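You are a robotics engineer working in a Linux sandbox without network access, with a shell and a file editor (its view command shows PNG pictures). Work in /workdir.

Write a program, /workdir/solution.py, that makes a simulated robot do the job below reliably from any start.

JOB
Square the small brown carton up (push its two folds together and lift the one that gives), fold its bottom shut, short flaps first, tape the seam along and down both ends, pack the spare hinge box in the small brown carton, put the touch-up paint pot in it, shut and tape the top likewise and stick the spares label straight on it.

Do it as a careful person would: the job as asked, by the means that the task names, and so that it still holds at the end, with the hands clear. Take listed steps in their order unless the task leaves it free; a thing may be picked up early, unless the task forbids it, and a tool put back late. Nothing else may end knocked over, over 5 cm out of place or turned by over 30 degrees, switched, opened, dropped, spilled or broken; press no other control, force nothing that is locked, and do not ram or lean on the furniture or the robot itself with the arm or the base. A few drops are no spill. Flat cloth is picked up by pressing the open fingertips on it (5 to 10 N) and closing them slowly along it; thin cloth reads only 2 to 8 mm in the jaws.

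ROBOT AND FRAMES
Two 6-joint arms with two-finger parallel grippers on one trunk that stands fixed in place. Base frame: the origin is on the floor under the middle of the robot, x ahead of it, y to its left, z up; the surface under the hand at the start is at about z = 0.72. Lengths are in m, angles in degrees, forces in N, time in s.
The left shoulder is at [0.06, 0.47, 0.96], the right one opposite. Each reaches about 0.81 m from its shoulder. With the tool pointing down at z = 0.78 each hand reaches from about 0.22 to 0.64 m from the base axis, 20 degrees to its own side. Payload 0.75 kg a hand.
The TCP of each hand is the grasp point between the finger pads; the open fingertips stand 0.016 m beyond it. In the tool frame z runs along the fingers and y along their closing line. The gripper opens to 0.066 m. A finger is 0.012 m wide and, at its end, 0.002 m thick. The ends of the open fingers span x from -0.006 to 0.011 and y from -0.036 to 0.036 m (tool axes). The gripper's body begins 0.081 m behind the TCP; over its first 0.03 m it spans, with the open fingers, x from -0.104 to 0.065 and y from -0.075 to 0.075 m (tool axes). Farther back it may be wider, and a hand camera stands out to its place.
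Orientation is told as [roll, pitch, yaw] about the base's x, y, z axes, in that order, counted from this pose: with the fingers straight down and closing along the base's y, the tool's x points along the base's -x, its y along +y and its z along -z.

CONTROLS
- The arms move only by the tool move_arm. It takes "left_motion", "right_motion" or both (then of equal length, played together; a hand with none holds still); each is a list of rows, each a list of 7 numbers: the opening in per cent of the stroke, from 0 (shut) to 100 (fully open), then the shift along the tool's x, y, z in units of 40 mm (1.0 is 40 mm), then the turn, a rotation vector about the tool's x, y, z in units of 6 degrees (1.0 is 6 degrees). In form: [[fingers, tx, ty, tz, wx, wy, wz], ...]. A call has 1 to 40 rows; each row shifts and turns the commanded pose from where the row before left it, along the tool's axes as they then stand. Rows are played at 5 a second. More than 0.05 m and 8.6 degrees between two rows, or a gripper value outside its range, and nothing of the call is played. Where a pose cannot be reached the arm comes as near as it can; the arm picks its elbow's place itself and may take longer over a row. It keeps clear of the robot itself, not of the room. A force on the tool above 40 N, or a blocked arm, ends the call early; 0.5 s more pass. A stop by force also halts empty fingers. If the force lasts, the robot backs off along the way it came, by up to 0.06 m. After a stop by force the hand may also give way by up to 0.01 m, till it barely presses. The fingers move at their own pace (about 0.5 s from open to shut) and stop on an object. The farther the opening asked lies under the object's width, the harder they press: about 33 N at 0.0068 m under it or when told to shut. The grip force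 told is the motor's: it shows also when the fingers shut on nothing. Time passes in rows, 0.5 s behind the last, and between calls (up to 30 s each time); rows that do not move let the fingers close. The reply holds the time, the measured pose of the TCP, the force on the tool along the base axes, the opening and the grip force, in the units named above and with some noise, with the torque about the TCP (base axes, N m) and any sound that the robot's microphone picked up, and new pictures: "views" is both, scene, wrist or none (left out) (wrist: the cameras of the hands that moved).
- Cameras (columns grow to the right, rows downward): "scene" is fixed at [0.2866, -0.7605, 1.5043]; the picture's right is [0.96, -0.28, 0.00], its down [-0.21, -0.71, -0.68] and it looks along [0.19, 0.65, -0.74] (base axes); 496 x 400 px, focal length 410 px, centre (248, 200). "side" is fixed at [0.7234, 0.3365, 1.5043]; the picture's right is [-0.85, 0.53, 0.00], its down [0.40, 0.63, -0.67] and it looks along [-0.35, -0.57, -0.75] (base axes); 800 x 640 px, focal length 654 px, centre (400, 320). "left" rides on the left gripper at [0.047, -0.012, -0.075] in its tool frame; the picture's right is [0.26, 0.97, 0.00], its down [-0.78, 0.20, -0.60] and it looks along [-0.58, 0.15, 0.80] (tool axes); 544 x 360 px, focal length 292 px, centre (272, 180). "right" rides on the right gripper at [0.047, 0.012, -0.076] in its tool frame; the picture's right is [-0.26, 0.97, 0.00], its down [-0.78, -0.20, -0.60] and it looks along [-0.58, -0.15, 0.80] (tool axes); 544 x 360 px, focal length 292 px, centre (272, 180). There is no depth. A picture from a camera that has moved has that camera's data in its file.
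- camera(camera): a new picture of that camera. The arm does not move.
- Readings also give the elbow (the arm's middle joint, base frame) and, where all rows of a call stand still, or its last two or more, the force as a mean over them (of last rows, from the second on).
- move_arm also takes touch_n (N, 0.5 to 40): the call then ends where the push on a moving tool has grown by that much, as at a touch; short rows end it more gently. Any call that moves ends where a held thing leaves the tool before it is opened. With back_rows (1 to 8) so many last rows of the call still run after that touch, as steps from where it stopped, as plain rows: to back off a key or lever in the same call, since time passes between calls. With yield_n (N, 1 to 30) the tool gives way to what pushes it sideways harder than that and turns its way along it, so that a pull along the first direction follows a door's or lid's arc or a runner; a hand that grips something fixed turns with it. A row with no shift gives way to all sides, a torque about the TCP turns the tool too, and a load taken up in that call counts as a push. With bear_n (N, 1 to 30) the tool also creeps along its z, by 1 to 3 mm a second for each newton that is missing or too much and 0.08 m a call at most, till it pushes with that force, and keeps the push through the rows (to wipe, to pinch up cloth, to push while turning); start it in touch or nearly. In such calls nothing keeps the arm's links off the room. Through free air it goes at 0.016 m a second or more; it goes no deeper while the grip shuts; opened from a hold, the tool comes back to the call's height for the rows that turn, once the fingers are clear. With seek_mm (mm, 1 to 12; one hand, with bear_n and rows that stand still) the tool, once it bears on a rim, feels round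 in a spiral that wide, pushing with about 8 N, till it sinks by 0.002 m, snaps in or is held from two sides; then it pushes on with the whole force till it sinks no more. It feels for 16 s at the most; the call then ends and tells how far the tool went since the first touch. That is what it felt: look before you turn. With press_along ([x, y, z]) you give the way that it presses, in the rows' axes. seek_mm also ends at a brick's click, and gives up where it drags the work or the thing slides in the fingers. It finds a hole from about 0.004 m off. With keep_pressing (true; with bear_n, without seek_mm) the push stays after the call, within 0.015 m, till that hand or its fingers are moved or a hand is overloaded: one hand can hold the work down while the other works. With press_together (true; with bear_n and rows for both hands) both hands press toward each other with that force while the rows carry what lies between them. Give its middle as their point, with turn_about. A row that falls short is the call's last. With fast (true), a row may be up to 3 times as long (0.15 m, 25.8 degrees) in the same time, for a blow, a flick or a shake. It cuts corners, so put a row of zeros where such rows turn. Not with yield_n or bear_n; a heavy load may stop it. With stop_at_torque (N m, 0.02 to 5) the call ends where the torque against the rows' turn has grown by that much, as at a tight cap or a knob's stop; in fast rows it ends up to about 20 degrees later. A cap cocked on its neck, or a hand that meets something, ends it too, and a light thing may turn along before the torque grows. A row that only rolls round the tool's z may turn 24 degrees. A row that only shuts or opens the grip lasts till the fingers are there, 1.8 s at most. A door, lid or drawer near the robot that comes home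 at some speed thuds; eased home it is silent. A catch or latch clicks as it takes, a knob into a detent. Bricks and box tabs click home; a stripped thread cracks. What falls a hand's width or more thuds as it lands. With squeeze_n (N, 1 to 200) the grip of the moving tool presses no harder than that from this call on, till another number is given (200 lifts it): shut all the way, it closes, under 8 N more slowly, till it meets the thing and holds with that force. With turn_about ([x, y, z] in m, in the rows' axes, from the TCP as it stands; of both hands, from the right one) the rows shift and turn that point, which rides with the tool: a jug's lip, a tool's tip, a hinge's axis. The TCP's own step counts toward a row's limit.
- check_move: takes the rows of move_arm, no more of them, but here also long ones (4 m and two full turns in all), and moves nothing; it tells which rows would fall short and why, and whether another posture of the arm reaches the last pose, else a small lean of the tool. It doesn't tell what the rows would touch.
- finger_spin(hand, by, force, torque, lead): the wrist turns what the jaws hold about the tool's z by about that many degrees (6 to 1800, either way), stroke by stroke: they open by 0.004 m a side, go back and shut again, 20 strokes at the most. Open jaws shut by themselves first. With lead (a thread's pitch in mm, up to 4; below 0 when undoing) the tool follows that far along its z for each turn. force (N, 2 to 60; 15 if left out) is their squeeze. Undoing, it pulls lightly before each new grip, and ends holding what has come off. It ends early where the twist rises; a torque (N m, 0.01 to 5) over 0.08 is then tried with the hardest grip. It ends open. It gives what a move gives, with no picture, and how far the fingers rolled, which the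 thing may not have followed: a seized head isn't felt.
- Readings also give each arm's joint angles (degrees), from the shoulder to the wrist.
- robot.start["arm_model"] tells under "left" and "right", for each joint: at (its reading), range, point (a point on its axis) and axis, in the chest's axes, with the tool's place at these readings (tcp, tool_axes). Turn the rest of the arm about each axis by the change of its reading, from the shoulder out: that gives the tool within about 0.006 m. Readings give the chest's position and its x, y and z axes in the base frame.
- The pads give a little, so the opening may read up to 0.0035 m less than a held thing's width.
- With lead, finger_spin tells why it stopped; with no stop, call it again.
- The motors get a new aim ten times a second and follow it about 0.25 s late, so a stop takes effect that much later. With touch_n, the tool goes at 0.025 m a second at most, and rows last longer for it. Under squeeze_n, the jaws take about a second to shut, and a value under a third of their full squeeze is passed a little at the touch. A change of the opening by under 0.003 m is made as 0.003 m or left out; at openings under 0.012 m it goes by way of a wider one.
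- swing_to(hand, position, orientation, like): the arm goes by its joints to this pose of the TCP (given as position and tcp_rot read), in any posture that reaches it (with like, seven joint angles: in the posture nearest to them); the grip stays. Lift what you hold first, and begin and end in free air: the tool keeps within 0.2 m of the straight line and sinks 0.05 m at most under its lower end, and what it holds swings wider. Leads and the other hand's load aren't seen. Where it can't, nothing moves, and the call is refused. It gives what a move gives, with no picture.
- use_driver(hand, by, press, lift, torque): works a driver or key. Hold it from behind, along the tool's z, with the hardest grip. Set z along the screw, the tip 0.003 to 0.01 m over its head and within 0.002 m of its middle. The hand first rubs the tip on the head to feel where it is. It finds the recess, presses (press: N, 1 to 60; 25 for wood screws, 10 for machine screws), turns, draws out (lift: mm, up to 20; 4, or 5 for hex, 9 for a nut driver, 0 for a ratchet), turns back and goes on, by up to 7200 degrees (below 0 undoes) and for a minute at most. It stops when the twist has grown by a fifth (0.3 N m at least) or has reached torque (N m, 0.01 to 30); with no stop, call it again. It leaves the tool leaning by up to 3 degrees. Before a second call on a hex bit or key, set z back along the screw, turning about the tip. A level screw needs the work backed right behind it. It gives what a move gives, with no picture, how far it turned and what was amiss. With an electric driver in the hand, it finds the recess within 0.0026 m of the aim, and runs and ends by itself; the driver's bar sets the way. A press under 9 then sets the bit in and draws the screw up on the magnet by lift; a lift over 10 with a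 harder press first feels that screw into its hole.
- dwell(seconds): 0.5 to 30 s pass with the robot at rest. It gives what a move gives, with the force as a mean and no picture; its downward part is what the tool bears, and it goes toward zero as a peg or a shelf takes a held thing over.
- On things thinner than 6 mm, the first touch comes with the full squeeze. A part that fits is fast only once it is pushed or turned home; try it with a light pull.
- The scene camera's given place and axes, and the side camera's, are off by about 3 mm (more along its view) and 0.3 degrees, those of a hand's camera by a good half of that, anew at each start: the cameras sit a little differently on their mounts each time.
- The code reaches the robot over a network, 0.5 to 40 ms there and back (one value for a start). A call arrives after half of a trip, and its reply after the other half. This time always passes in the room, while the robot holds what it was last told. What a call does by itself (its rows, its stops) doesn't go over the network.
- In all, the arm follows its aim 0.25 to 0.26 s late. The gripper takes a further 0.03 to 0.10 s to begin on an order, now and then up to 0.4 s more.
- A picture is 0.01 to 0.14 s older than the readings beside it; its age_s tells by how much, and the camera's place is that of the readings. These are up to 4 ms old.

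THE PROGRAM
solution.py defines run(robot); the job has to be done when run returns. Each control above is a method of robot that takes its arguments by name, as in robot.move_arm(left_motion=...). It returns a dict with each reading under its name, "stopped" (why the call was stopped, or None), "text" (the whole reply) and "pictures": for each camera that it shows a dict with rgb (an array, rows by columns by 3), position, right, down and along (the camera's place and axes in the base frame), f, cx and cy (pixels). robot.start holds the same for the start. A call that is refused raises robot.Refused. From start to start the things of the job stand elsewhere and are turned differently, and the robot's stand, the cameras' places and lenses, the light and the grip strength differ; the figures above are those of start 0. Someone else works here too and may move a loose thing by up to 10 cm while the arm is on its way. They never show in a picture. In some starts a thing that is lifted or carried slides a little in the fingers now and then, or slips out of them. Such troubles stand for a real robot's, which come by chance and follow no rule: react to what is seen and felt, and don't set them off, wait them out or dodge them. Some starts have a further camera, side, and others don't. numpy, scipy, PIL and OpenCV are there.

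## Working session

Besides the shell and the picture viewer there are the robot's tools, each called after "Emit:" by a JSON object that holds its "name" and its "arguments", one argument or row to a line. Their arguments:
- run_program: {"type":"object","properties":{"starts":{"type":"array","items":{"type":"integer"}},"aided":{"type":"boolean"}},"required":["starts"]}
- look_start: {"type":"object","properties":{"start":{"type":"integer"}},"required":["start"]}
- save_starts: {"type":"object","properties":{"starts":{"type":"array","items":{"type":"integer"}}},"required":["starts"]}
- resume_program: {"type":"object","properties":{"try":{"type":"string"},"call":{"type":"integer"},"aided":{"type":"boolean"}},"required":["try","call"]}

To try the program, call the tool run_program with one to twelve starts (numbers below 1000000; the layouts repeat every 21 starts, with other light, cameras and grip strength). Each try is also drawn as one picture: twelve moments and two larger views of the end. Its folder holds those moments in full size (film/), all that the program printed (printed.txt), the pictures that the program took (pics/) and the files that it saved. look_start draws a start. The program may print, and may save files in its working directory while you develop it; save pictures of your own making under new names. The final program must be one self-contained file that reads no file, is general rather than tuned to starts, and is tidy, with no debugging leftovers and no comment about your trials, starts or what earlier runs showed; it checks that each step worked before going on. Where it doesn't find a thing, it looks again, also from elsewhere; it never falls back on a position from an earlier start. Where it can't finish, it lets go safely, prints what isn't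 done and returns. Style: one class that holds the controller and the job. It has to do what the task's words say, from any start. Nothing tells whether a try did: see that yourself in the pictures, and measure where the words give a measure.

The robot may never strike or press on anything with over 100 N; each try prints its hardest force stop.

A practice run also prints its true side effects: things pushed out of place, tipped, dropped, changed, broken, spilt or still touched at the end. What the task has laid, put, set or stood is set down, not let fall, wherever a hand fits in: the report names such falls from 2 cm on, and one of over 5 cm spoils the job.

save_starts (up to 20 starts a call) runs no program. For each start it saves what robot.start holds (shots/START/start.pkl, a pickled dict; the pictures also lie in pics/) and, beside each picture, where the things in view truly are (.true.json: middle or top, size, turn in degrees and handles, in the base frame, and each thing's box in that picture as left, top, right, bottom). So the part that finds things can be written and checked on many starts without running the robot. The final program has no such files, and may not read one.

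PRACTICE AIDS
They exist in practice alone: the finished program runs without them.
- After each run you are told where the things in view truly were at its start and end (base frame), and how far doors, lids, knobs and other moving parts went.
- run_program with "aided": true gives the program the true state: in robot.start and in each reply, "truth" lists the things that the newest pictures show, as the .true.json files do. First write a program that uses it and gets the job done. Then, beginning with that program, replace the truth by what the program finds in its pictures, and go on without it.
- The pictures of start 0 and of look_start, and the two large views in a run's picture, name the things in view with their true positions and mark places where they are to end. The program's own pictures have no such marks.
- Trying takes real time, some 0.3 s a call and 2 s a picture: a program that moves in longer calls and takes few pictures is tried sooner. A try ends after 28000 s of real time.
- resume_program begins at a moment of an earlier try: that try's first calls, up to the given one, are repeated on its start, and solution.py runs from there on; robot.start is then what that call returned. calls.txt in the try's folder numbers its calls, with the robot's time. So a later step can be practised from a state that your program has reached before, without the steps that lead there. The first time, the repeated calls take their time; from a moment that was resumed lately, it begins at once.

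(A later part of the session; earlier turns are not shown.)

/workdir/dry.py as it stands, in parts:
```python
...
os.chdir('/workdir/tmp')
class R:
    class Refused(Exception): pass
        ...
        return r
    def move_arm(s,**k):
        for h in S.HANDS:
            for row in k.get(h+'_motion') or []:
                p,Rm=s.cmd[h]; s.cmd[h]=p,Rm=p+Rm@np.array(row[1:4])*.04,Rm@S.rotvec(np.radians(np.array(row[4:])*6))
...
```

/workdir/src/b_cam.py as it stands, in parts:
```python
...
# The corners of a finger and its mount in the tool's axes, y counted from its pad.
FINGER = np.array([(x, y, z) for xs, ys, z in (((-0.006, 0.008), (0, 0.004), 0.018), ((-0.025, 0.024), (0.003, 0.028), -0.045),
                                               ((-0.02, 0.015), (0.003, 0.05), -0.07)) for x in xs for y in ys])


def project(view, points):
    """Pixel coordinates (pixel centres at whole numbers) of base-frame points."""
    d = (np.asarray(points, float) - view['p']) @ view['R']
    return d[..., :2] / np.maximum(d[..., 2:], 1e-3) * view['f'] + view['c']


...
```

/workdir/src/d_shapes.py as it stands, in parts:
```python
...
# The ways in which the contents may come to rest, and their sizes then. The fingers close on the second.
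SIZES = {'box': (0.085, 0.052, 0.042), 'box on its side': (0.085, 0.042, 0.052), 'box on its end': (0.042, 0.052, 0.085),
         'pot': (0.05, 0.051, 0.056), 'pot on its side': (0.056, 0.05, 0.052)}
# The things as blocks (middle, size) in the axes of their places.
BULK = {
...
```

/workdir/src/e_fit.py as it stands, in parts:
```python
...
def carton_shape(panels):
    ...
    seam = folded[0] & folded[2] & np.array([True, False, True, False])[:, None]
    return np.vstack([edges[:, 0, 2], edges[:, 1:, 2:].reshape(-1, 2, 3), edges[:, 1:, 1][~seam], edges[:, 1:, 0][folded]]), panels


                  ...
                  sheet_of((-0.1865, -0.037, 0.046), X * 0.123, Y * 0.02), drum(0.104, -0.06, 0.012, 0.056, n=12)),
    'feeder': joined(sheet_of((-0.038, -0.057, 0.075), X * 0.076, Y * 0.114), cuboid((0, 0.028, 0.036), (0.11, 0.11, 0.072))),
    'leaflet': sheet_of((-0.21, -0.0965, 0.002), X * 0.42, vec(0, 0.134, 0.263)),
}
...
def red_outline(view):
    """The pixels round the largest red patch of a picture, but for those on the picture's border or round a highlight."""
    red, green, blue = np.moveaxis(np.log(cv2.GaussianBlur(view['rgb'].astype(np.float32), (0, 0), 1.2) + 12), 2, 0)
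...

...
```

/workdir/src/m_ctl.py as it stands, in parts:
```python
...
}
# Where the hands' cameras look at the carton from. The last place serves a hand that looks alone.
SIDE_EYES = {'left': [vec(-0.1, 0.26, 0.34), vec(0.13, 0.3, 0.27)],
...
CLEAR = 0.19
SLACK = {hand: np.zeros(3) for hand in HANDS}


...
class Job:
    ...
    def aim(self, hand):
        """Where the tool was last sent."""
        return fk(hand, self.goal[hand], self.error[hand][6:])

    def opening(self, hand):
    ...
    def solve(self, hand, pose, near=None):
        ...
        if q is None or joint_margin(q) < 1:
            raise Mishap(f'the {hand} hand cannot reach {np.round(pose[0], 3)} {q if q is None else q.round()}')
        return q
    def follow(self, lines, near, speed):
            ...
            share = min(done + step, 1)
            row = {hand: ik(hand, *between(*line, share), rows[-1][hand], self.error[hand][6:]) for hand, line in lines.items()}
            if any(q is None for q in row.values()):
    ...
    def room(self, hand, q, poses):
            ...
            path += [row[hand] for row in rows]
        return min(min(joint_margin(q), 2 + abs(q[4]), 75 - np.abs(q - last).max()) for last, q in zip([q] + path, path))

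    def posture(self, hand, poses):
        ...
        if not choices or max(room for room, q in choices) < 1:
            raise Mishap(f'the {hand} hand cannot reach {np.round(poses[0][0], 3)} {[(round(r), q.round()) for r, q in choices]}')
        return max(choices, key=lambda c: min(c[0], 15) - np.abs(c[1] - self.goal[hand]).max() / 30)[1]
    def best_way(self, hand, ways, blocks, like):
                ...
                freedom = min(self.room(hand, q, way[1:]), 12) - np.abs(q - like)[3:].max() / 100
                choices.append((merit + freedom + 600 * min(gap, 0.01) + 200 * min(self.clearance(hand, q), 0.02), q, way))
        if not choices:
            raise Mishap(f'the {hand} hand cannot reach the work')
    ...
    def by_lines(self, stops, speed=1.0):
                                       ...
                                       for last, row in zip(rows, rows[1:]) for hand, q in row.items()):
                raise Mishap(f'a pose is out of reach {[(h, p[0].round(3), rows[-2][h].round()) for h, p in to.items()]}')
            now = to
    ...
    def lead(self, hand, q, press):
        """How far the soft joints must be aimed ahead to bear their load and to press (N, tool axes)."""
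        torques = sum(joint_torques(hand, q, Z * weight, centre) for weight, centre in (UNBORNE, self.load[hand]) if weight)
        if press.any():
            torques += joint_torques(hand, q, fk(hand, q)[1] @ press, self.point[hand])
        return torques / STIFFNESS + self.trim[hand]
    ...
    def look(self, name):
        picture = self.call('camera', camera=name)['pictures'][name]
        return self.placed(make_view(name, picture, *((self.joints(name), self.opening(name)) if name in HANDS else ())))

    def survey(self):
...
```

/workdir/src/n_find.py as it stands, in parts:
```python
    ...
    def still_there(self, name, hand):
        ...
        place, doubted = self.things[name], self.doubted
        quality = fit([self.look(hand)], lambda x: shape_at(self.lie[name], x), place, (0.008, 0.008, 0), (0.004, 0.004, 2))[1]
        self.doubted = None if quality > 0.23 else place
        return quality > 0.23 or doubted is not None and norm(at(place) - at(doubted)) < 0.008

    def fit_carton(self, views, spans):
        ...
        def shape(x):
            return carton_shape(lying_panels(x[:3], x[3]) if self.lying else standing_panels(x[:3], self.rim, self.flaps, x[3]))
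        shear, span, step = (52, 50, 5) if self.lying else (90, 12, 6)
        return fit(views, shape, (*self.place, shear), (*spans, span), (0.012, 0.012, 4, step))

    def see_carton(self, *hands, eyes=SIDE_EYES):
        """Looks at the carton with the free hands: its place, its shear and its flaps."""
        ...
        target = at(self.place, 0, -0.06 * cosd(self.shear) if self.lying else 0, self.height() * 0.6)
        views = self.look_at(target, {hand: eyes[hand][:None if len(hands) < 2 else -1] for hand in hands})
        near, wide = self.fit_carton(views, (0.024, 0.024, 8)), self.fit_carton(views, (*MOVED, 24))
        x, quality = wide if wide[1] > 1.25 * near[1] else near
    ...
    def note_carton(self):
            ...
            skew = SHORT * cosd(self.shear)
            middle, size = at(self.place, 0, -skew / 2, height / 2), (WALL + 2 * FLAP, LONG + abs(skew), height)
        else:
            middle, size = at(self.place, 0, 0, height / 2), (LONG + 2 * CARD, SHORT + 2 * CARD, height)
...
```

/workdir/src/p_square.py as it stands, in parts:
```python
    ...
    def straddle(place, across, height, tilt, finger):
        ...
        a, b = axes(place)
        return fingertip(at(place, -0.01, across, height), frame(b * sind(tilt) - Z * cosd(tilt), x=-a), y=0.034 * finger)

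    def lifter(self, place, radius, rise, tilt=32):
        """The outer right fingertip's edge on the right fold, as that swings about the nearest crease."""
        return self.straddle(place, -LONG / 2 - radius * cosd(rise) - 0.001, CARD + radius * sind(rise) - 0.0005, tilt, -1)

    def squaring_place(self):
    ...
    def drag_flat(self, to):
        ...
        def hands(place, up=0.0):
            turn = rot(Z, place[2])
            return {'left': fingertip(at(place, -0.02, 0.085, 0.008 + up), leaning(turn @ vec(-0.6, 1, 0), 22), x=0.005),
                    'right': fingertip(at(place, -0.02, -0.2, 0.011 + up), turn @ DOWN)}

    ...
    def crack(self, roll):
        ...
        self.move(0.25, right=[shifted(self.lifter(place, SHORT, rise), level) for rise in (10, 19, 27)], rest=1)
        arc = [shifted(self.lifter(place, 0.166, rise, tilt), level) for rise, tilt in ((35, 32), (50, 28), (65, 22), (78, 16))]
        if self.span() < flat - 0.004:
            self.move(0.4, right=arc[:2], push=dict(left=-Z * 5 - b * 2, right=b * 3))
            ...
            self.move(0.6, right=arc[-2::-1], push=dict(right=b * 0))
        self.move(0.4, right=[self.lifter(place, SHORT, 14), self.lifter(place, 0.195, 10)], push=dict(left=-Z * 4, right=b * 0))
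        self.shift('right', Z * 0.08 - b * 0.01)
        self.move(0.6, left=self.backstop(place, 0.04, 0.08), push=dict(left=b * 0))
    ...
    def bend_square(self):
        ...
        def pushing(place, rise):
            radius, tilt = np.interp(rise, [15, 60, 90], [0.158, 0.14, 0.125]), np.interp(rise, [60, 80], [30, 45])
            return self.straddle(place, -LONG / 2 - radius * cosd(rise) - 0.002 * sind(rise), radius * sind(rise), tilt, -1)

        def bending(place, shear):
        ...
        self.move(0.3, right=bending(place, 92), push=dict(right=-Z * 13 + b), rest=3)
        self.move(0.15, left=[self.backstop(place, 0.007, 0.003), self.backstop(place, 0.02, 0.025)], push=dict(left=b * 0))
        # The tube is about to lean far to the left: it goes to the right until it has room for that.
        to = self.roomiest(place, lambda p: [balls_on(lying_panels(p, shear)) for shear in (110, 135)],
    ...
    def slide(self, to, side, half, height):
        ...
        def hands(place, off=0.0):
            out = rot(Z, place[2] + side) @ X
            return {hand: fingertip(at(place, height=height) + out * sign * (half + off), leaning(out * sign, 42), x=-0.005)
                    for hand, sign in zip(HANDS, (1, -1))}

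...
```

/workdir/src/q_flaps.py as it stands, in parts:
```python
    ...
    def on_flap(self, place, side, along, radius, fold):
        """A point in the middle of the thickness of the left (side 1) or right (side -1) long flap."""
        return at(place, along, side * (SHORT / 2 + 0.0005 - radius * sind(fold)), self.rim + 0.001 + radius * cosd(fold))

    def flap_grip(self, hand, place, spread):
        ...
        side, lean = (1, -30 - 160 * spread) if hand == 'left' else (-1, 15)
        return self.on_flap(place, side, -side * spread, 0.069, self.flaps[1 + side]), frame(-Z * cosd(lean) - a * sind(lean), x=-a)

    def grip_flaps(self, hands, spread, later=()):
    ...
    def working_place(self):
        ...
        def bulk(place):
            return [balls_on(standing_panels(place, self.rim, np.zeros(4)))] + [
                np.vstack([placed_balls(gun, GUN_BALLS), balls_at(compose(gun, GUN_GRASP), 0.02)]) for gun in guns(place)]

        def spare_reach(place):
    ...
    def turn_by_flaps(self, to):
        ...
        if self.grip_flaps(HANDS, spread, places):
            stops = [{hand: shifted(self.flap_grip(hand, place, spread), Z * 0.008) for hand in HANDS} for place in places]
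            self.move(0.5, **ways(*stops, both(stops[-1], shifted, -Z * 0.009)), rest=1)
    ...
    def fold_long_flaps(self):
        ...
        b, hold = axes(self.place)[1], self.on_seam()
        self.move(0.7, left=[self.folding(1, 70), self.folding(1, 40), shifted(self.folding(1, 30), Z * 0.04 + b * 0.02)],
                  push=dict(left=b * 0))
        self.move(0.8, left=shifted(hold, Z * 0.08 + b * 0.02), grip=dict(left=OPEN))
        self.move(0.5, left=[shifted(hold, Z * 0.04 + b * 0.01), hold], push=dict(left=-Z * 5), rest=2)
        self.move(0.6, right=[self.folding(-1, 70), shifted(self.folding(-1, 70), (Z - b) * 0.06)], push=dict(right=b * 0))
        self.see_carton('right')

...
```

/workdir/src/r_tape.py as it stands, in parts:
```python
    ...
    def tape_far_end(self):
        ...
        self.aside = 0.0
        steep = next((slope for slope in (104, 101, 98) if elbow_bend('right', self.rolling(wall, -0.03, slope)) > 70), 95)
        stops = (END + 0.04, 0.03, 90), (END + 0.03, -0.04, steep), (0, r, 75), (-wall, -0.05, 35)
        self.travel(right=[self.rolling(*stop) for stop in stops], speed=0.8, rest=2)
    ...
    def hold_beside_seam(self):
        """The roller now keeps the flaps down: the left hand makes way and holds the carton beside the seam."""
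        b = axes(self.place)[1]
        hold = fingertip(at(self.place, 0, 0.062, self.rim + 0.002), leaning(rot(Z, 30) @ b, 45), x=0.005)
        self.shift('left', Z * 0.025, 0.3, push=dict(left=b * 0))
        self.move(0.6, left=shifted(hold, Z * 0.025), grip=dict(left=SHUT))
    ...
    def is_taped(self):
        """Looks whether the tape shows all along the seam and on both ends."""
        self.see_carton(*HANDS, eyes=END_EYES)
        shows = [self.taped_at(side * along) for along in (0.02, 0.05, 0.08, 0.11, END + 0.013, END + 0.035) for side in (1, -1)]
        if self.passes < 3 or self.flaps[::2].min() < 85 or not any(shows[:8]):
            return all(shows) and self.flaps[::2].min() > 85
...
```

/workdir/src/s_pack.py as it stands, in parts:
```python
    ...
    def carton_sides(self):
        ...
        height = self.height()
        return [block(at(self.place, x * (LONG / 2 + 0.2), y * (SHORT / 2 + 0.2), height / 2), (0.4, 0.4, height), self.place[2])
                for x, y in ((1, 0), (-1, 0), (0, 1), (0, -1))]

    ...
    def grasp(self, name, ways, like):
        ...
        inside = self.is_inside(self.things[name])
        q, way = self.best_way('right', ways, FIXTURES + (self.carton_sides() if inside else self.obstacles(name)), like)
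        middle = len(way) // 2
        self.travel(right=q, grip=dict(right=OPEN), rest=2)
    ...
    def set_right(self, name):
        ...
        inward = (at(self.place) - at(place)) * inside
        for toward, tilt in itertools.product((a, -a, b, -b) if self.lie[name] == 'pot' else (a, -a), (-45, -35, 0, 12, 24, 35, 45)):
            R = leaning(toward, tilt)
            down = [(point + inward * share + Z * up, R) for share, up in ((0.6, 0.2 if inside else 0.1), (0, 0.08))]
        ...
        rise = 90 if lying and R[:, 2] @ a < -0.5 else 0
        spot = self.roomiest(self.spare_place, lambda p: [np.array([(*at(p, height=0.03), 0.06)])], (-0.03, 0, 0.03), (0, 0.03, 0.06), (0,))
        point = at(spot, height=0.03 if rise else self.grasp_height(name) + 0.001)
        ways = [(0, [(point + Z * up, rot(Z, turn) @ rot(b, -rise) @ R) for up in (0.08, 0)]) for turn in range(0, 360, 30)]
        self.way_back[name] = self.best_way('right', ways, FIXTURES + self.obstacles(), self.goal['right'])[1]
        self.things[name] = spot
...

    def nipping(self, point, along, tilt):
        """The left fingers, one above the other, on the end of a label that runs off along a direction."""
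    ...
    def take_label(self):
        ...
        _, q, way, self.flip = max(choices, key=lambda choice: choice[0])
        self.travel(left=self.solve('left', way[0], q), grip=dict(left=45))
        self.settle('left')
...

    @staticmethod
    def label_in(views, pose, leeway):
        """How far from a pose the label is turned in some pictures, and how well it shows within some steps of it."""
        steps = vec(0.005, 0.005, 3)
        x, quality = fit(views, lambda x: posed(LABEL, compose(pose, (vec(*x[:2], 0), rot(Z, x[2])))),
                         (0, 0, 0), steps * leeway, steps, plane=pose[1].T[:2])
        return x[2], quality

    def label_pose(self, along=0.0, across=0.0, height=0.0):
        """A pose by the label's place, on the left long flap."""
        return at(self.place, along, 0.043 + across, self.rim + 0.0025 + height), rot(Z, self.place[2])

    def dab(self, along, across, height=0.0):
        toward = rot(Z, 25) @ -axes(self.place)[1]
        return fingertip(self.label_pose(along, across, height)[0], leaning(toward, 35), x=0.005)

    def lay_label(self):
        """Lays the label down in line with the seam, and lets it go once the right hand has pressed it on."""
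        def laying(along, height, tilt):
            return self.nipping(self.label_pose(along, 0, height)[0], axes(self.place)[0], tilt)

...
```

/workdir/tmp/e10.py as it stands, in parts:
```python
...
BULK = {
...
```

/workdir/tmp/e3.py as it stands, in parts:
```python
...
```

```bash
cd /workdir; python3 - <<'EOF'
s=open('dry.py').read()
s=s.replace("    def move_arm(s,**k):\n","    def move_arm(s,**k):\n        H.update(repr({a:np.round(b,4)+0 if a.endswith('motion') else b for a,b in k.items()}).encode())\n")
s=s.replace("class R:","import hashlib; H=hashlib.md5(); np.set_printoptions(threshold=10**6)\nclass R:")
s+="print('HASH',H.hexdigest()[:8])\n"
open('dry.py','w').write(s)
EOF
./mk.py dev/x.py; (./dry.py 0 | tail -1 & ./dry.py 7 | tail -1; wait)
cat > tmp/e4.py <<'EOF'
exec(open('/workdir/tmp/ed.py').read())
cut('src/b_cam.py','FINGER =','\n\ndef project','''FINGER = np.array([(x, y, z) for xs, ys, z in (((-0.006, 0.008), (0, 0.004), 0.018),
                                               ((-0.025, 0.024), (0.003, 0.028), -0.045),
                                               ((-0.02, 0.015), (0.003, 0.05), -0.07)) for x in xs for y in ys])
''')
sub('src/d_shapes.py',"""SIZES = {'box': (0.085, 0.052, 0.042), 'box on its side': (0.085, 0.042, 0.052), 'box on its end': (0.042, 0.052, 0.085),
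""","""SIZES = {'box': (0.085, 0.052, 0.042), 'box on its side': (0.085, 0.042, 0.052),
         'box on its end': (0.042, 0.052, 0.085),
""")
sub('src/e_fit.py',"""    return np.vstack([edges[:, 0, 2], edges[:, 1:, 2:].reshape(-1, 2, 3), edges[:, 1:, 1][~seam], edges[:, 1:, 0][folded]]), panels
""","""    showing = edges[:, 0, 2], edges[:, 1:, 2:].reshape(-1, 2, 3), edges[:, 1:, 1][~seam], edges[:, 1:, 0][folded]
    return np.vstack(showing), panels
""")
sub('src/e_fit.py',"X * 0.076, Y * 0.114), cuboid(","X * 0.076, Y * 0.114),\n                     cuboid(")
sub('src/e_fit.py',"but for those on the picture's border or round a highlight","but for those on its border or round a highlight")
sub('src/m_ctl.py',"self.error[hand][6:]) for hand, line in lines.items()}","self.error[hand][6:])\n                   for hand, line in lines.items()}")
sub('src/m_ctl.py',"75 - np.abs(q - last).max()) for last, q in zip([q] + path, path))","75 - np.abs(q - last).max())\n                   for last, q in zip([q] + path, path))")
sub('src/m_ctl.py',"cannot reach {np.round(poses[0][0], 3)} {[(round(r), q.round()) for r, q in choices]}'","cannot reach {np.round(poses[0][0], 2)}'")
sub('src/m_ctl.py',"cannot reach {np.round(pose[0], 3)} {q if q is None else q.round()}'","cannot reach {np.round(pose[0], 2)}'")
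sub('src/m_ctl.py',"""                choices.append((merit + freedom + 600 * min(gap, 0.01) + 200 * min(self.clearance(hand, q), 0.02), q, way))
""","""                space = 600 * min(gap, 0.01) + 200 * min(self.clearance(hand, q), 0.02)
                choices.append((merit + freedom + space, q, way))
""")
sub('src/m_ctl.py',"f'a pose is out of reach {[(h, p[0].round(3), rows[-2][h].round()) for h, p in to.items()]}'","'a pose is out of reach'")
sub('src/m_ctl.py',"""        torques = sum(joint_torques(hand, q, Z * weight, centre) for weight, centre in (UNBORNE, self.load[hand]) if weight)
""","""        torques = sum(joint_torques(hand, q, Z * weight, centre)
                      for weight, centre in (UNBORNE, self.load[hand]) if weight)
""")
sub('src/m_ctl.py',"""        return self.placed(make_view(name, picture, *((self.joints(name), self.opening(name)) if name in HANDS else ())))
""","""        readings = (self.joints(name), self.opening(name)) if name in HANDS else ()
        return self.placed(make_view(name, picture, *readings))
""")
cut('src/m_ctl.py',"# Where the hands' cameras look at the carton from.","PARK =","""# Where the hands' cameras look at the carton from: always, when a hand looks alone, and to see the carton's ends.
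EYES = {'left': vec(-0.1, 0.26, 0.34), 'right': vec(-0.1, -0.26, 0.34)}
LONE_EYES = {'left': vec(0.13, 0.3, 0.27), 'right': vec(0.13, -0.24, 0.3)}
END_EYES = {'left': vec(-0.22, 0.16, 0.3), 'right': vec(0.22, -0.2, 0.3)}
""")
sub('src/n_find.py',"def see_carton(self, *hands, eyes=SIDE_EYES):","def see_carton(self, *hands, ends=False):")
sub('src/n_find.py',"""        views = self.look_at(target, {hand: eyes[hand][:None if len(hands) < 2 else -1] for hand in hands})
""","""        eyes = [EYES] + [LONE_EYES] * (len(hands) == 1) + [END_EYES] * ends
        views = self.look_at(target, {hand: [eye[hand] for eye in eyes] for hand in hands})
""")
sub('src/r_tape.py',"eyes=END_EYES","ends=True")
sub('src/n_find.py',"""        quality = fit([self.look(hand)], lambda x: shape_at(self.lie[name], x), place, (0.008, 0.008, 0), (0.004, 0.004, 2))[1]
""","""        quality = fit([self.look(hand)], lambda x: shape_at(self.lie[name], x), place,
                      (0.008, 0.008, 0), (0.004, 0.004, 2))[1]
""")
sub('src/n_find.py',"""            return carton_shape(lying_panels(x[:3], x[3]) if self.lying else standing_panels(x[:3], self.rim, self.flaps, x[3]))
""","""            return carton_shape(lying_panels(x[:3], x[3]) if self.lying
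                                else standing_panels(x[:3], self.rim, self.flaps, x[3]))

""")
sub('src/p_square.py',"""        return fingertip(at(place, -0.01, across, height), frame(b * sind(tilt) - Z * cosd(tilt), x=-a), y=0.034 * finger)
""","""        R = frame(b * sind(tilt) - Z * cosd(tilt), x=-a)
        return fingertip(at(place, -0.01, across, height), R, y=0.034 * finger)
""")
sub('src/p_square.py',"""        return self.straddle(place, -LONG / 2 - radius * cosd(rise) - 0.001, CARD + radius * sind(rise) - 0.0005, tilt, -1)
""","""        across, height = -LONG / 2 - radius * cosd(rise) - 0.001, CARD + radius * sind(rise) - 0.0005
        return self.straddle(place, across, height, tilt, -1)
""")
sub('src/p_square.py',"""            return {'left': fingertip(at(place, -0.02, 0.085, 0.008 + up), leaning(turn @ vec(-0.6, 1, 0), 22), x=0.005),
""","""            lean = leaning(turn @ vec(-0.6, 1, 0), 22)
            return {'left': fingertip(at(place, -0.02, 0.085, 0.008 + up), lean, x=0.005),
""")
sub('src/p_square.py',"level) for rise, tilt in ((35, 32)","level)\n               for rise, tilt in ((35, 32)")
sub('src/p_square.py',"self.lifter(place, 0.195, 10)], push=","self.lifter(place, 0.195, 10)],\n                  push=")
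sub('src/p_square.py',"""            return self.straddle(place, -LONG / 2 - radius * cosd(rise) - 0.002 * sind(rise), radius * sind(rise), tilt, -1)
""","""            across = -LONG / 2 - radius * cosd(rise) - 0.002 * sind(rise)
            return self.straddle(place, across, radius * sind(rise), tilt, -1)
""")
sub('src/p_square.py',"self.backstop(place, 0.02, 0.025)], push=","self.backstop(place, 0.02, 0.025)],\n                  push=")
sub('src/p_square.py',"""            out = rot(Z, place[2] + side) @ X
            return {hand: fingertip(at(place, height=height) + out * sign * (half + off), leaning(out * sign, 42), x=-0.005)
""","""            middle, out = at(place, height=height), rot(Z, place[2] + side) @ X
            return {hand: fingertip(middle + out * sign * (half + off), leaning(out * sign, 42), x=-0.005)
""")
sub('src/q_flaps.py',"""        return at(place, along, side * (SHORT / 2 + 0.0005 - radius * sind(fold)), self.rim + 0.001 + radius * cosd(fold))
""","""        across = SHORT / 2 + 0.0005 - radius * sind(fold)
        return at(place, along, side * across, self.rim + 0.001 + radius * cosd(fold))
""")
sub('src/q_flaps.py',"""        return self.on_flap(place, side, -side * spread, 0.069, self.flaps[1 + side]), frame(-Z * cosd(lean) - a * sind(lean), x=-a)
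""","""        point = self.on_flap(place, side, -side * spread, 0.069, self.flaps[1 + side])
        return point, frame(-Z * cosd(lean) - a * sind(lean), x=-a)
""")
sub('src/q_flaps.py',"0.02)]) for gun in guns(place)]","0.02)])\n                for gun in guns(place)]")
sub('src/q_flaps.py',"for hand in HANDS} for place in places]","for hand in HANDS}\n                     for place in places]")
sub('src/q_flaps.py',"""        b = axes(self.place)[1]
        point = self.on_flap(self.place, side, -0.02 if side > 0 else 0.03, np.interp(fold, [0, 90], [0.068, 0.062]), fold)
""","""        b, radius = axes(self.place)[1], np.interp(fold, [0, 90], [0.068, 0.062])
        point = self.on_flap(self.place, side, -0.02 if side > 0 else 0.03, radius, fold)
""")
sub('src/q_flaps.py',"""        self.move(0.7, left=[self.folding(1, 70), self.folding(1, 40), shifted(self.folding(1, 30), Z * 0.04 + b * 0.02)],
                  push=dict(left=b * 0))
""","""        clear = shifted(self.folding(1, 30), Z * 0.04 + b * 0.02)
        self.move(0.7, left=[self.folding(1, 70), self.folding(1, 40), clear], push=dict(left=b * 0))
""")
sub('src/q_flaps.py',"(Z - b) * 0.06)], push=","(Z - b) * 0.06)],\n                  push=")
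sub('src/r_tape.py',"for slope in (104, 101, 98) if elbow_bend","for slope in (104, 101, 98)\n                      if elbow_bend")
sub('src/r_tape.py',"shows = [self.taped_at(side * along) for along","shows = [self.taped_at(side * along)\n                 for along")
sub('src/s_pack.py',"height / 2), (0.4, 0.4, height), self.place[2])\n                for x, y","height / 2),\n                      (0.4, 0.4, height), self.place[2]) for x, y")
sub('src/s_pack.py',"""        q, way = self.best_way('right', ways, FIXTURES + (self.carton_sides() if inside else self.obstacles(name)), like)
""","""        blocks = self.carton_sides() if inside else self.obstacles(name)
        q, way = self.best_way('right', ways, FIXTURES + blocks, like)
""")
sub('src/s_pack.py',"""        for toward, tilt in itertools.product((a, -a, b, -b) if self.lie[name] == 'pot' else (a, -a), (-45, -35, 0, 12, 24, 35, 45)):
""","""        sides = (a, -a, b, -b) if self.lie[name] == 'pot' else (a, -a)
        for toward, tilt in itertools.product(sides, (-45, -35, 0, 12, 24, 35, 45)):
""")
sub('src/s_pack.py',"0.06)])], (-0.03, 0, 0.03)","0.06)])],\n                             (-0.03, 0, 0.03)")
sub('src/s_pack.py',"for up in (0.08, 0)]) for turn in","for up in (0.08, 0)])\n                for turn in")
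cut('src/s_pack.py','    def nipping(','        self.travel(left=self.solve(','''    @staticmethod
    def nipping(point, along, tilt, flip):
        """The left fingers, one above the other, on the end of a label that runs off along a direction.
        flip, 1 or -1, tells which of them is the upper one."""
        return fingertip(point, frame(along * cosd(tilt) - Z * sind(tilt), x=np.cross(Z, along) * flip))

    def take_label(self):
        """Peels the label off its feeder by the end that stands out."""
        place, choices = self.find('feeder', 'left'), []
        along, end = axes(place)[1], at(place, 0, -0.044, 0.078)
        steps = (-0.05, 0.005), (0, 0), (0.002, 0.02), (0.01, 0.045), (0.025, 0.075), (0.035, 0.1), (0.03, 0.13)
        for flip in (1, -1):
            way = [self.nipping(end + along * ahead + Z * up, along, 28, flip) for ahead, up in steps]
            for q in ik_all('left', *way[0]):
                merit = min(self.room('left', q, way[1:]), 20) + 100 * min(self.clearance('left', q), 0.05)
                choices.append((merit, q, way, flip))
        if not choices:
            raise Mishap('the label is out of reach')
        _, q, way, self.flip = max(choices, key=lambda choice: choice[0])
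''')
sub('src/s_pack.py',"axes(self.place)[0], tilt)","axes(self.place)[0], tilt, self.flip)")
EOF
python3 tmp/e4.py; for f in src/*.py; do awk -v f=$f 'length>120{print f":"NR": "$0}' $f; done; ./mk.py dev/x.py; (./dry.py 0 | tail -1 & ./dry.py 7 | tail -1; wait)
```

```text
HASH 6399d249
HASH f5af9a62
HASH 6399d249
HASH f5af9a62
```

Emit:
{"name": "run_program", "arguments": {
  "starts": [18,19,20,105,128,150],
  "aided": true
}}

```text
start 18: the program ran to its end; ended at 1139 s after 610 calls; force stops 0; side effects: none; picture: runs/085_start18/film.png
truly, at the start (base frame, m): spare hinge box middle [0.42, -0.46, 0.741], turned 0.0 degrees; small brown carton inside top [0.365, -0.105, 0.808], turned -90.0 degrees; touch-up paint pot middle [0.54, -0.46, 0.748], turned -90.0 degrees; spares label middle [0.494, 0.11, 0.795], turned -90.0 degrees; small brown carton left bottom flap middle [0.32, -0.07, 0.729], turned to 0.0 degrees (shut 90.0, open 0.0); small brown carton front bottom flap middle [0.316, -0.105, 0.722], turned to 0.0 degrees (shut 90.0, open 0.0); small brown carton left wall middle [0.41, -0.07, 0.729], turned to 2.0 degrees (shut 90.0, open 0.0); small brown carton left top flap middle [0.5, -0.07, 0.729], turned to 0.0 degrees (shut 90.0, open 0.0); label feeder middle [0.52, 0.11, 0.757], turned -90.0 degrees; small brown carton right bottom flap middle [0.32, -0.31, 0.725], turned to -0.0 degrees (shut 90.0, open 0.0); small brown carton front top flap middle [0.504, -0.105, 0.722], turned to 0.0 degrees (shut 90.0, open 0.0); small brown carton right wall middle [0.41, -0.31, 0.725], turned to 2.0 degrees (shut 90.0, open 0.0); small brown carton back bottom flap middle [0.316, -0.275, 0.732], turned to 0.0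 degrees (shut 90.0, open 0.0); small brown carton back wall middle [0.41, -0.275, 0.732], turned to 178.0 degrees (shut 90.0, open 0.0); small brown carton right top flap middle [0.5, -0.31, 0.725], turned to -0.0 degrees (shut 90.0, open 0.0); small brown carton back top flap middle [0.504, -0.275, 0.732], turned to 0.0 degrees (shut 90.0, open 0.0)
truly, at the end (base frame, m): small brown carton middle [0.339, -0.163, 0.772], turned 146.0 degrees; spare hinge box middle [0.361, -0.121, 0.744], turned -124.0 degrees; small brown carton inside top [0.387, -0.091, 0.728], turned 146.0 degrees; touch-up paint pot middle [0.412, -0.052, 0.751], turned -79.0 degrees; spares label middle [0.407, -0.057, 0.825], turned -124.0 degrees; small brown carton front top flap middle [0.363, -0.127, 0.823], turned to 90.3 degrees (shut 90.0, open 0.0); small brown carton left top flap middle [0.45, -0.135, 0.813], turned to 98.3 degrees (shut 90.0, open 0.0)
truly, parts that move: small brown carton left bottom flap turns from 90 (shut) to 0 (open) degrees: 0 at the start, 0 to 170.1 on the way, 99.4 at the end; small brown carton front bottom flap turns from 90 (shut) to 0 (open) degrees: 0 at the start, -2.4 to 90.8 on the way, 90 at the end; small brown carton left wall turns from 90 (shut) to 0 (open) degrees: 2 at the start, 2 to 135 on the way, 87.8 at the end; small brown carton left top flap turns from 90 (shut) to 0 (open) degrees: 0 at the start, 0 to 168.2 on the way, 98.3 at the end; small brown carton right bottom flap turns from 90 (shut) to 0 (open) degrees: -0 at the start, -0 to 169.9 on the way, 95.1 at the end; small brown carton front top flap turns from 90 (shut) to 0 (open) degrees: 0 at the start, -0.2 to 90.5 on the way, 90.3 at the end; small brown carton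 right wall turns from 90 (shut) to 0 (open) degrees: 2 at the start, 2 to 135 on the way, 87.8 at the end; small brown carton back bottom flap turns from 90 (shut) to 0 (open) degrees: 0 at the start, -2.1 to 90.7 on the way, 90 at the end
#25 all [-1 0 0] box[1 1 0] feeder[0 2 0] gun[1 2 0] leaflet[2 2 0] pot[1 2 0]
#257 gun in hand [-83 -25 -12] 51.0 true [-86 -28 -10] 50.1 roller err [-3 -2 -1]
#499 gun in hand [-82 -25 -11] 48.0 true [-84 -28 -9] 48.0 roller err [-3 -4 2]
#604 label -1.1 0.27 [385 -89 -34][90 102 90 98] label[0 39 0] inhand[-195 71 226] y-124.0 t1
The carton is packed, taped and labelled.

start 19: the program ran to its end; ended at 1042 s after 561 calls; force stops 0; side effects: none; picture: runs/085_start19/film.png
truly, at the start (base frame, m): spare hinge box middle [0.42, -0.46, 0.741], turned 0.0 degrees; small brown carton inside top [0.365, -0.105, 0.808], turned -90.0 degrees; touch-up paint pot middle [0.54, -0.46, 0.748], turned -90.0 degrees; spares label middle [0.494, 0.11, 0.795], turned -90.0 degrees; small brown carton left bottom flap middle [0.32, -0.07, 0.729], turned to 0.0 degrees (shut 90.0, open 0.0); small brown carton left wall middle [0.41, -0.07, 0.729], turned to 2.0 degrees (shut 90.0, open 0.0); small brown carton front bottom flap middle [0.316, -0.105, 0.722], turned to 0.0 degrees (shut 90.0, open 0.0); label feeder middle [0.52, 0.11, 0.757], turned -90.0 degrees; small brown carton left top flap middle [0.5, -0.07, 0.729], turned to 0.0 degrees (shut 90.0, open 0.0); small brown carton front top flap middle [0.504, -0.105, 0.722], turned to 0.0 degrees (shut 90.0, open 0.0); small brown carton back wall middle [0.41, -0.275, 0.732], turned to 178.0 degrees (shut 90.0, open 0.0); small brown carton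 right wall middle [0.41, -0.31, 0.725], turned to 2.0 degrees (shut 90.0, open 0.0); small brown carton back bottom flap middle [0.316, -0.275, 0.732], turned to 0.0 degrees (shut 90.0, open 0.0); small brown carton right bottom flap middle [0.32, -0.31, 0.725], turned to -0.0 degrees (shut 90.0, open 0.0); small brown carton right top flap middle [0.5, -0.31, 0.725], turned to -0.0 degrees (shut 90.0, open 0.0); small brown carton back top flap middle [0.504, -0.275, 0.732], turned to 0.0 degrees (shut 90.0, open 0.0)
truly, at the end (base frame, m): small brown carton middle [0.338, -0.169, 0.772], turned 147.0 degrees; spare hinge box middle [0.37, -0.121, 0.744], turned -124.0 degrees; small brown carton inside top [0.385, -0.096, 0.728], turned 147.0 degrees; touch-up paint pot middle [0.406, -0.064, 0.751], turned -80.0 degrees; spares label middle [0.406, -0.065, 0.825], turned -122.0 degrees; small brown carton front top flap middle [0.361, -0.133, 0.823], turned to 90.4 degrees (shut 90.0, open 0.0); small brown carton left top flap middle [0.449, -0.139, 0.814], turned to 97.5 degrees (shut 90.0, open 0.0)
truly, parts that move: small brown carton left bottom flap turns from 90 (shut) to 0 (open) degrees: 0 at the start, 0 to 170.8 on the way, 99.7 at the end; small brown carton left wall turns from 90 (shut) to 0 (open) degrees: 2 at the start, 2 to 135 on the way, 88.6 at the end; small brown carton front bottom flap turns from 90 (shut) to 0 (open) degrees: 0 at the start, -3.7 to 90.8 on the way, 90 at the end; small brown carton left top flap turns from 90 (shut) to 0 (open) degrees: 0 at the start, -0.5 to 166.6 on the way, 97.5 at the end; small brown carton front top flap turns from 90 (shut) to 0 (open) degrees: 0 at the start, -0.3 to 90.6 on the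 way, 90.4 at the end; small brown carton back wall turns from 90 (shut) to 0 (open) degrees: 178 at the start, 45 to 178 on the way, 91.4 at the end; small brown carton right wall turns from 90 (shut) to 0 (open) degrees: 2 at the start, 2 to 135 on the way, 88.6 at the end; small brown carton back bottom flap turns from 90 (shut) to 0 (open) degrees: 0 at the start, -3.8 to 90.8 on the way, 90 at the end
#25 all [2 -1 0] box[2 1 0] feeder[3 0 0] gun[1 2 0] leaflet[4 1 0] pot[2 1 0]
#206 gun in hand [-79 -27 -9] 50.9 true [-81 -28 -8] 50.1 roller err [-2 -1 -1]
#447 gun in hand [-79 -27 -7] 51.6 true [-80 -28 -6] 51.1 roller err [-1 1 -1]
#555 label 0.2 0.37 [384 -95 -33][90 101 91 98] label[2 37 0] inhand[-182 77 234] y-122.0 t1
The carton is packed, taped and labelled.

start 20: the program ran to its end; ended at 1069 s after 572 calls; force stops 0; side effects: none; picture: runs/085_start20/film.png
truly, at the start (base frame, m): small brown carton middle [0.41, -0.105, 0.722], turned -90.0 degrees; spare hinge box middle [0.42, -0.46, 0.741], turned 0.0 degrees; small brown carton inside top [0.365, -0.105, 0.808], turned -90.0 degrees; touch-up paint pot middle [0.54, -0.46, 0.748], turned -90.0 degrees; spares label middle [0.494, 0.11, 0.795], turned -90.0 degrees; small brown carton left bottom flap middle [0.32, -0.07, 0.729], turned to 0.0 degrees (shut 90.0, open 0.0); small brown carton left wall middle [0.41, -0.07, 0.729], turned to 2.0 degrees (shut 90.0, open 0.0); label feeder middle [0.52, 0.11, 0.757], turned -90.0 degrees; small brown carton front bottom flap middle [0.316, -0.105, 0.722], turned to 0.0 degrees (shut 90.0, open 0.0); small brown carton left top flap middle [0.5, -0.07, 0.729], turned to 0.0 degrees (shut 90.0, open 0.0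); small brown carton right bottom flap middle [0.32, -0.31, 0.725], turned to -0.0 degrees (shut 90.0, open 0.0); small brown carton front top flap middle [0.504, -0.105, 0.722], turned to 0.0 degrees (shut 90.0, open 0.0); small brown carton back bottom flap middle [0.316, -0.275, 0.732], turned to 0.0 degrees (shut 90.0, open 0.0); small brown carton right wall middle [0.41, -0.31, 0.725], turned to 2.0 degrees (shut 90.0, open 0.0); small brown carton back wall middle [0.41, -0.275, 0.732], turned to 178.0 degrees (shut 90.0, open 0.0); small brown carton right top flap middle [0.5, -0.31, 0.725], turned to -0.0 degrees (shut 90.0, open 0.0)
truly, at the end (base frame, m): small brown carton middle [0.341, -0.158, 0.772], turned 145.0 degrees; spare hinge box middle [0.371, -0.113, 0.744], turned -125.0 degrees; small brown carton inside top [0.391, -0.087, 0.728], turned 145.0 degrees; touch-up paint pot middle [0.416, -0.053, 0.751], turned -80.0 degrees; spares label middle [0.417, -0.052, 0.825], turned -123.0 degrees; small brown carton front top flap middle [0.366, -0.123, 0.823], turned to 90.4 degrees (shut 90.0, open 0.0)
truly, parts that move: small brown carton left bottom flap turns from 90 (shut) to 0 (open) degrees: 0 at the start, 0 to 169.7 on the way, 97.7 at the end; small brown carton left wall turns from 90 (shut) to 0 (open) degrees: 2 at the start, 2 to 135 on the way, 88.3 at the end; small brown carton front bottom flap turns from 90 (shut) to 0 (open) degrees: 0 at the start, -1.4 to 90.7 on the way, 90 at the end; small brown carton left top flap turns from 90 (shut) to 0 (open) degrees: 0 at the start, 0 to 165 on the way, 97 at the end; small brown carton right bottom flap turns from 90 (shut) to 0 (open) degrees: -0 at the start, -0.7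 to 169.2 on the way, 94.8 at the end; small brown carton front top flap turns from 90 (shut) to 0 (open) degrees: 0 at the start, -0.8 to 90.5 on the way, 90.4 at the end; small brown carton back bottom flap turns from 90 (shut) to 0 (open) degrees: 0 at the start, -2 to 90.6 on the way, 90 at the end; small brown carton right wall turns from 90 (shut) to 0 (open) degrees: 2 at the start, 2 to 135 on the way, 88.3 at the end
#25 all [-1 -1 1] box[1 1 0] feeder[-1 2 0] gun[1 3 -1] leaflet[2 2 0] pot[0 2 0]
#216 gun in hand [-83 -26 -5] 47.1 true [-82 -28 -4] 48.2 roller err [1 -2 4]
#460 gun in hand [-81 -26 -8] 46.4 true [-81 -28 -6] 46.9 roller err [0 -4 4]
#529 see stick_label:2213 [391 -86 -34] 88 off [0 -2 0] q [26 26] 0:24/27 2:76/16 err [1 -2 0] 88 [90 101 91 97]
#566 see stick_label:2220 [387 -86 -34] 87 off [-4 0 0] q [20 20] 0:3/14 2:-11/6 err [-1 -1 0] 88 [90 101 91 97]
#566 label 1.1 0.32 [388 -85 -35][90 101 91 97] label[4 44 0] inhand[-196 71 270] y-123.0 t1
The carton is packed, taped and labelled.

start 105: the program ran to its end; ended at 1041 s after 558 calls; force stops 0; side effects: none; picture: runs/085_start105/film.png
truly, at the start (base frame, m): small brown carton middle [0.407, -0.115, 0.722], turned -96.0 degrees; spare hinge box middle [0.418, -0.448, 0.741], turned 14.0 degrees; small brown carton inside top [0.363, -0.11, 0.808], turned -96.0 degrees; touch-up paint pot middle [0.558, -0.436, 0.748], turned -112.0 degrees; spares label middle [0.467, 0.099, 0.795], turned -81.0 degrees; small brown carton left bottom flap middle [0.322, -0.07, 0.729], turned to 0.0 degrees (shut 90.0, open 0.0); small brown carton front bottom flap middle [0.314, -0.105, 0.722], turned to 0.0 degrees (shut 90.0, open 0.0); small brown carton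 left wall middle [0.411, -0.08, 0.729], turned to 2.0 degrees (shut 90.0, open 0.0); small brown carton back wall middle [0.389, -0.284, 0.732], turned to 178.0 degrees (shut 90.0, open 0.0); small brown carton right top flap middle [0.475, -0.328, 0.725], turned to -0.0 degrees (shut 90.0, open 0.0); small brown carton back top flap middle [0.482, -0.294, 0.732], turned to 0.0 degrees (shut 90.0, open 0.0); small brown carton back bottom flap middle [0.296, -0.274, 0.732], turned to 0.0 degrees (shut 90.0, open 0.0); label feeder middle [0.493, 0.104, 0.757], turned -81.0 degrees; small brown carton left top flap middle [0.5, -0.089, 0.729], turned to 0.0 degrees (shut 90.0, open 0.0); small brown carton front top flap middle [0.501, -0.125, 0.722], turned to 0.0 degrees (shut 90.0, open 0.0); red tape gun middle [0.461, -0.593, 0.749], turned -10.0 degrees
truly, at the end (base frame, m): small brown carton middle [0.343, -0.163, 0.772], turned 145.0 degrees; spare hinge box middle [0.367, -0.123, 0.744], turned -125.0 degrees; small brown carton inside top [0.393, -0.093, 0.728], turned 145.0 degrees; touch-up paint pot middle [0.415, -0.053, 0.751], turned -103.0 degrees; spares label middle [0.418, -0.056, 0.825], turned -124.0 degrees; small brown carton front top flap middle [0.368, -0.128, 0.823], turned to 90.4 degrees (shut 90.0, open 0.0); small brown carton left top flap middle [0.455, -0.138, 0.813], turned to 98.1 degrees (shut 90.0, open 0.0)
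truly, parts that move: small brown carton left bottom flap turns from 90 (shut) to 0 (open) degrees: 0 at the start, 0 to 170.3 on the way, 98.8 at the end; small brown carton front bottom flap turns from 90 (shut) to 0 (open) degrees: 0 at the start, -1 to 90.7 on the way, 90 at the end; small brown carton left wall turns from 90 (shut) to 0 (open) degrees: 2 at the start, 2 to 135 on the way, 88.3 at the end; small brown carton back wall turns from 90 (shut) to 0 (open) degrees: 178 at the start, 45 to 178 on the way, 91.7 at the end; small brown carton right top flap turns from 90 (shut) to 0 (open) degrees: -0 at the start, -0 to 167.3 on the way, 102 at the end; small brown carton back top flap turns from 90 (shut) to 0 (open) degrees: 0 at the start, -1.3 to 90.7 on the way, 90.6 at the end; small brown carton back bottom flap turns from 90 (shut) to 0 (open) degrees: 0 at the start, -1.5 to 90.6 on the way, 90 at the end; small brown carton left top flap turns from 90 (shut) to 0 (open) degrees: 0 at the start, -0.9 to 166.4 on the way, 98.1 at the end
#25 all [3 0 0] box[3 1 -1] feeder[5 1 -1] gun[4 2 0] leaflet[6 1 0] pot[4 -1 0]
#207 gun in hand [-84 -26 -11] 49.8 true [-85 -25 -11] 49.9 roller err [-1 3 0]
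#446 gun in hand [-84 -26 -10] 50.1 true [-85 -24 -11] 49.7 roller err [-1 3 -2]
#552 label 2.5 0.31 [391 -91 -36][90 102 91 98] label[2 44 0] inhand[-171 84 238] y-124.0 t1
The carton is packed, taped and labelled.

start 128: the program ran to its end; ended at 1035 s after 573 calls; force stops 0; side effects: none; picture: runs/085_start128/film.png
truly, at the start (base frame, m): small brown carton middle [0.425, -0.112, 0.722], turned -84.0 degrees; spare hinge box middle [0.476, -0.432, 0.741], turned 1.0 degrees; small brown carton inside top [0.38, -0.116, 0.808], turned -84.0 degrees; touch-up paint pot middle [0.567, -0.426, 0.748], turned -100.0 degrees; spares label middle [0.535, 0.168, 0.795], turned -101.0 degrees; small brown carton left bottom flap middle [0.332, -0.086, 0.729], turned to 0.0 degrees (shut 90.0, open 0.0); small brown carton left wall middle [0.421, -0.077, 0.729], turned to 2.0 degrees (shut 90.0, open 0.0); small brown carton front bottom flap middle [0.331, -0.122, 0.722], turned to 0.0 degrees (shut 90.0, open 0.0); small brown carton left top flap middle [0.511, -0.068, 0.729], turned to 0.0 degrees (shut 90.0, open 0.0); label feeder middle [0.56, 0.163, 0.757], turned -101.0 degrees; small brown carton front top flap middle [0.518, -0.102, 0.722], turned to 0.0 degrees (shut 90.0, open 0.0); small brown carton back bottom flap middle [0.349, -0.291, 0.732], turned to 0.0 degrees (shut 90.0, open 0.0); small brown carton back wall middle [0.442, -0.281, 0.732], turned to 178.0 degrees (shut 90.0, open 0.0); small brown carton back top flap middle [0.536, -0.271, 0.732], turned to 0.0 degrees (shut 90.0, open 0.0); red tape gun middle [0.573, -0.568, 0.749], turned 1.0 degrees; orange t-shirt middle [0.427, -0.747, 0.764],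 its own corners (two of the hem, then the upper outer ends) [[0.333, -0.755, 0.723], [0.437, -0.729, 0.722], [0.346, -0.876, 0.732], [0.358, -0.688, 0.721]], the middle of its top edge [0.537, -0.779, 0.725], 12% lying open
truly, at the end (base frame, m): small brown carton middle [0.345, -0.169, 0.772], turned 147.0 degrees; spare hinge box middle [0.37, -0.124, 0.744], turned -123.0 degrees; small brown carton inside top [0.392, -0.096, 0.728], turned 147.0 degrees; touch-up paint pot middle [0.411, -0.06, 0.751], turned -86.0 degrees; spares label middle [0.408, -0.06, 0.825], turned -124.0 degrees; small brown carton front top flap middle [0.368, -0.132, 0.823], turned to 90.3 degrees (shut 90.0, open 0.0); small brown carton left top flap middle [0.455, -0.138, 0.813], turned to 97.8 degrees (shut 90.0, open 0.0)
truly, parts that move: small brown carton left bottom flap turns from 90 (shut) to 0 (open) degrees: 0 at the start, 0 to 171.3 on the way, 100.2 at the end; small brown carton left wall turns from 90 (shut) to 0 (open) degrees: 2 at the start, 2 to 135 on the way, 87.7 at the end; small brown carton front bottom flap turns from 90 (shut) to 0 (open) degrees: 0 at the start, -1 to 90.8 on the way, 90 at the end; small brown carton left top flap turns from 90 (shut) to 0 (open) degrees: 0 at the start, 0 to 167.4 on the way, 97.8 at the end; small brown carton front top flap turns from 90 (shut) to 0 (open) degrees: 0 at the start, -0.6 to 90.5 on the way, 90.3 at the end; small brown carton back bottom flap turns from 90 (shut) to 0 (open) degrees: 0 at the start, -1.8 to 90.7 on the way, 90 at the end; small brown carton back wall turns from 90 (shut) to 0 (open) degrees: 178 at the start, 45 to 178 on the way, 92.3 at the end; small brown carton back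 top flap turns from 90 (shut) to 0 (open) degrees: 0 at the start, -0.5 to 90.6 on the way, 90.6 at the end
#25 all [0 0 0] box[0 -1 -1] feeder[1 -1 -2] gun[-1 0 0] leaflet[3 -2 0] pot[-1 -1 0]
#206 gun in hand [-81 -28 -10] 50.6 true [-81 -28 -8] 50.2 roller err [0 0 0]
#455 gun in hand [-80 -27 -5] 39.5 true [-78 -27 -2] 40.3 roller err [2 0 5]
#567 label -1.4 0.25 [389 -94 -33][90 102 91 98] label[-3 39 0] inhand[-180 55 231] y-124.0 t1
The carton is packed, taped and labelled.

start 150: the program ran to its end; ended at 1069 s after 567 calls; force stops 0; side effects: none; picture: runs/085_start150/film.png
truly, at the start (base frame, m): small brown carton middle [0.468, -0.068, 0.722], turned -88.0 degrees; spare hinge box middle [0.443, -0.416, 0.741], turned -30.0 degrees; small brown carton inside top [0.423, -0.069, 0.808], turned -88.0 degrees; touch-up paint pot middle [0.592, -0.429, 0.748], turned -98.0 degrees; spares label middle [0.524, 0.15, 0.795], turned -95.0 degrees; small brown carton back bottom flap middle [0.379, -0.24, 0.732], turned to 0.0 degrees (shut 90.0, open 0.0); small brown carton right bottom flap middle [0.384, -0.275, 0.725], turned to -0.0 degrees (shut 90.0, open 0.0); small brown carton back wall middle [0.473, -0.237, 0.732], turned to 178.0 degrees (shut 90.0, open 0.0); small brown carton right wall middle [0.474, -0.273, 0.725], turned to 2.0 degrees (shut 90.0, open 0.0); small brown carton left bottom flap middle [0.377, -0.035, 0.729], turned to 0.0 degrees (shut 90.0, open 0.0); small brown carton front bottom flap middle [0.374, -0.071, 0.722], turned to 0.0 degrees (shut 90.0, open 0.0); small brown carton left wall middle [0.467, -0.032, 0.729], turned to 2.0 degrees (shut 90.0, open 0.0); small brown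 carton right top flap middle [0.564, -0.27, 0.725], turned to -0.0 degrees (shut 90.0, open 0.0); small brown carton back top flap middle [0.567, -0.234, 0.732], turned to 0.0 degrees (shut 90.0, open 0.0); red tape gun middle [0.434, -0.54, 0.749], turned 1.0 degrees; small brown carton left top flap middle [0.557, -0.03, 0.729], turned to 0.0 degrees (shut 90.0, open 0.0)
truly, at the end (base frame, m): small brown carton middle [0.339, -0.166, 0.772], turned 148.0 degrees; spare hinge box middle [0.368, -0.126, 0.744], turned -123.0 degrees; small brown carton inside top [0.386, -0.093, 0.728], turned 148.0 degrees; touch-up paint pot middle [0.411, -0.057, 0.751], turned -87.0 degrees; spares label middle [0.403, -0.057, 0.825], turned -123.0 degrees; small brown carton front top flap middle [0.362, -0.13, 0.823], turned to 90.3 degrees (shut 90.0, open 0.0); small brown carton left top flap middle [0.449, -0.135, 0.813], turned to 98.8 degrees (shut 90.0, open 0.0); red tape gun middle [0.441, -0.54, 0.749], turned 2.0 degrees
truly, parts that move: small brown carton back bottom flap turns from 90 (shut) to 0 (open) degrees: 0 at the start, -4.8 to 90.7 on the way, 90 at the end; small brown carton right bottom flap turns from 90 (shut) to 0 (open) degrees: -0 at the start, -0 to 170.6 on the way, 96.2 at the end; small brown carton back wall turns from 90 (shut) to 0 (open) degrees: 178 at the start, 45 to 178 on the way, 92.2 at the end; small brown carton right wall turns from 90 (shut) to 0 (open) degrees: 2 at the start, 2 to 135 on the way, 87.8 at the end; small brown carton left bottom flap turns from 90 (shut) to 0 (open) degrees: 0 at the start, -0.1 to 170.7 on the way, 99.6 at the end; small brown carton front bottom flap turns from 90 (shut) to 0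 (open) degrees: 0 at the start, -1.3 to 90.7 on the way, 90 at the end; small brown carton left wall turns from 90 (shut) to 0 (open) degrees: 2 at the start, 2 to 135 on the way, 87.8 at the end; small brown carton right top flap turns from 90 (shut) to 0 (open) degrees: -0 at the start, -0 to 168.1 on the way, 101.4 at the end
#25 all [3 -3 0] box[3 -4 0] feeder[5 -2 -1] gun[3 -2 -1] leaflet[5 -4 0] pot[3 -3 0]
#111 see square_up:1518 [339 -133 0] 91 off [-2 -6 0] q [22 22 20] err [4 -4 0] 91 []
#215 gun in hand [-77 -27 -8] 51.6 true [-79 -24 -5] 52.0 roller err [-2 2 4]
#454 gun in hand [-83 -27 -9] 51.1 true [-86 -24 -7] 51.4 roller err [-3 3 3]
#561 label -1.2 0.34 [383 -92 -32][90 101 90 99] label[-2 40 0] inhand[-165 66 240] y-123.0 t1
The carton is packed, taped and labelled.
```

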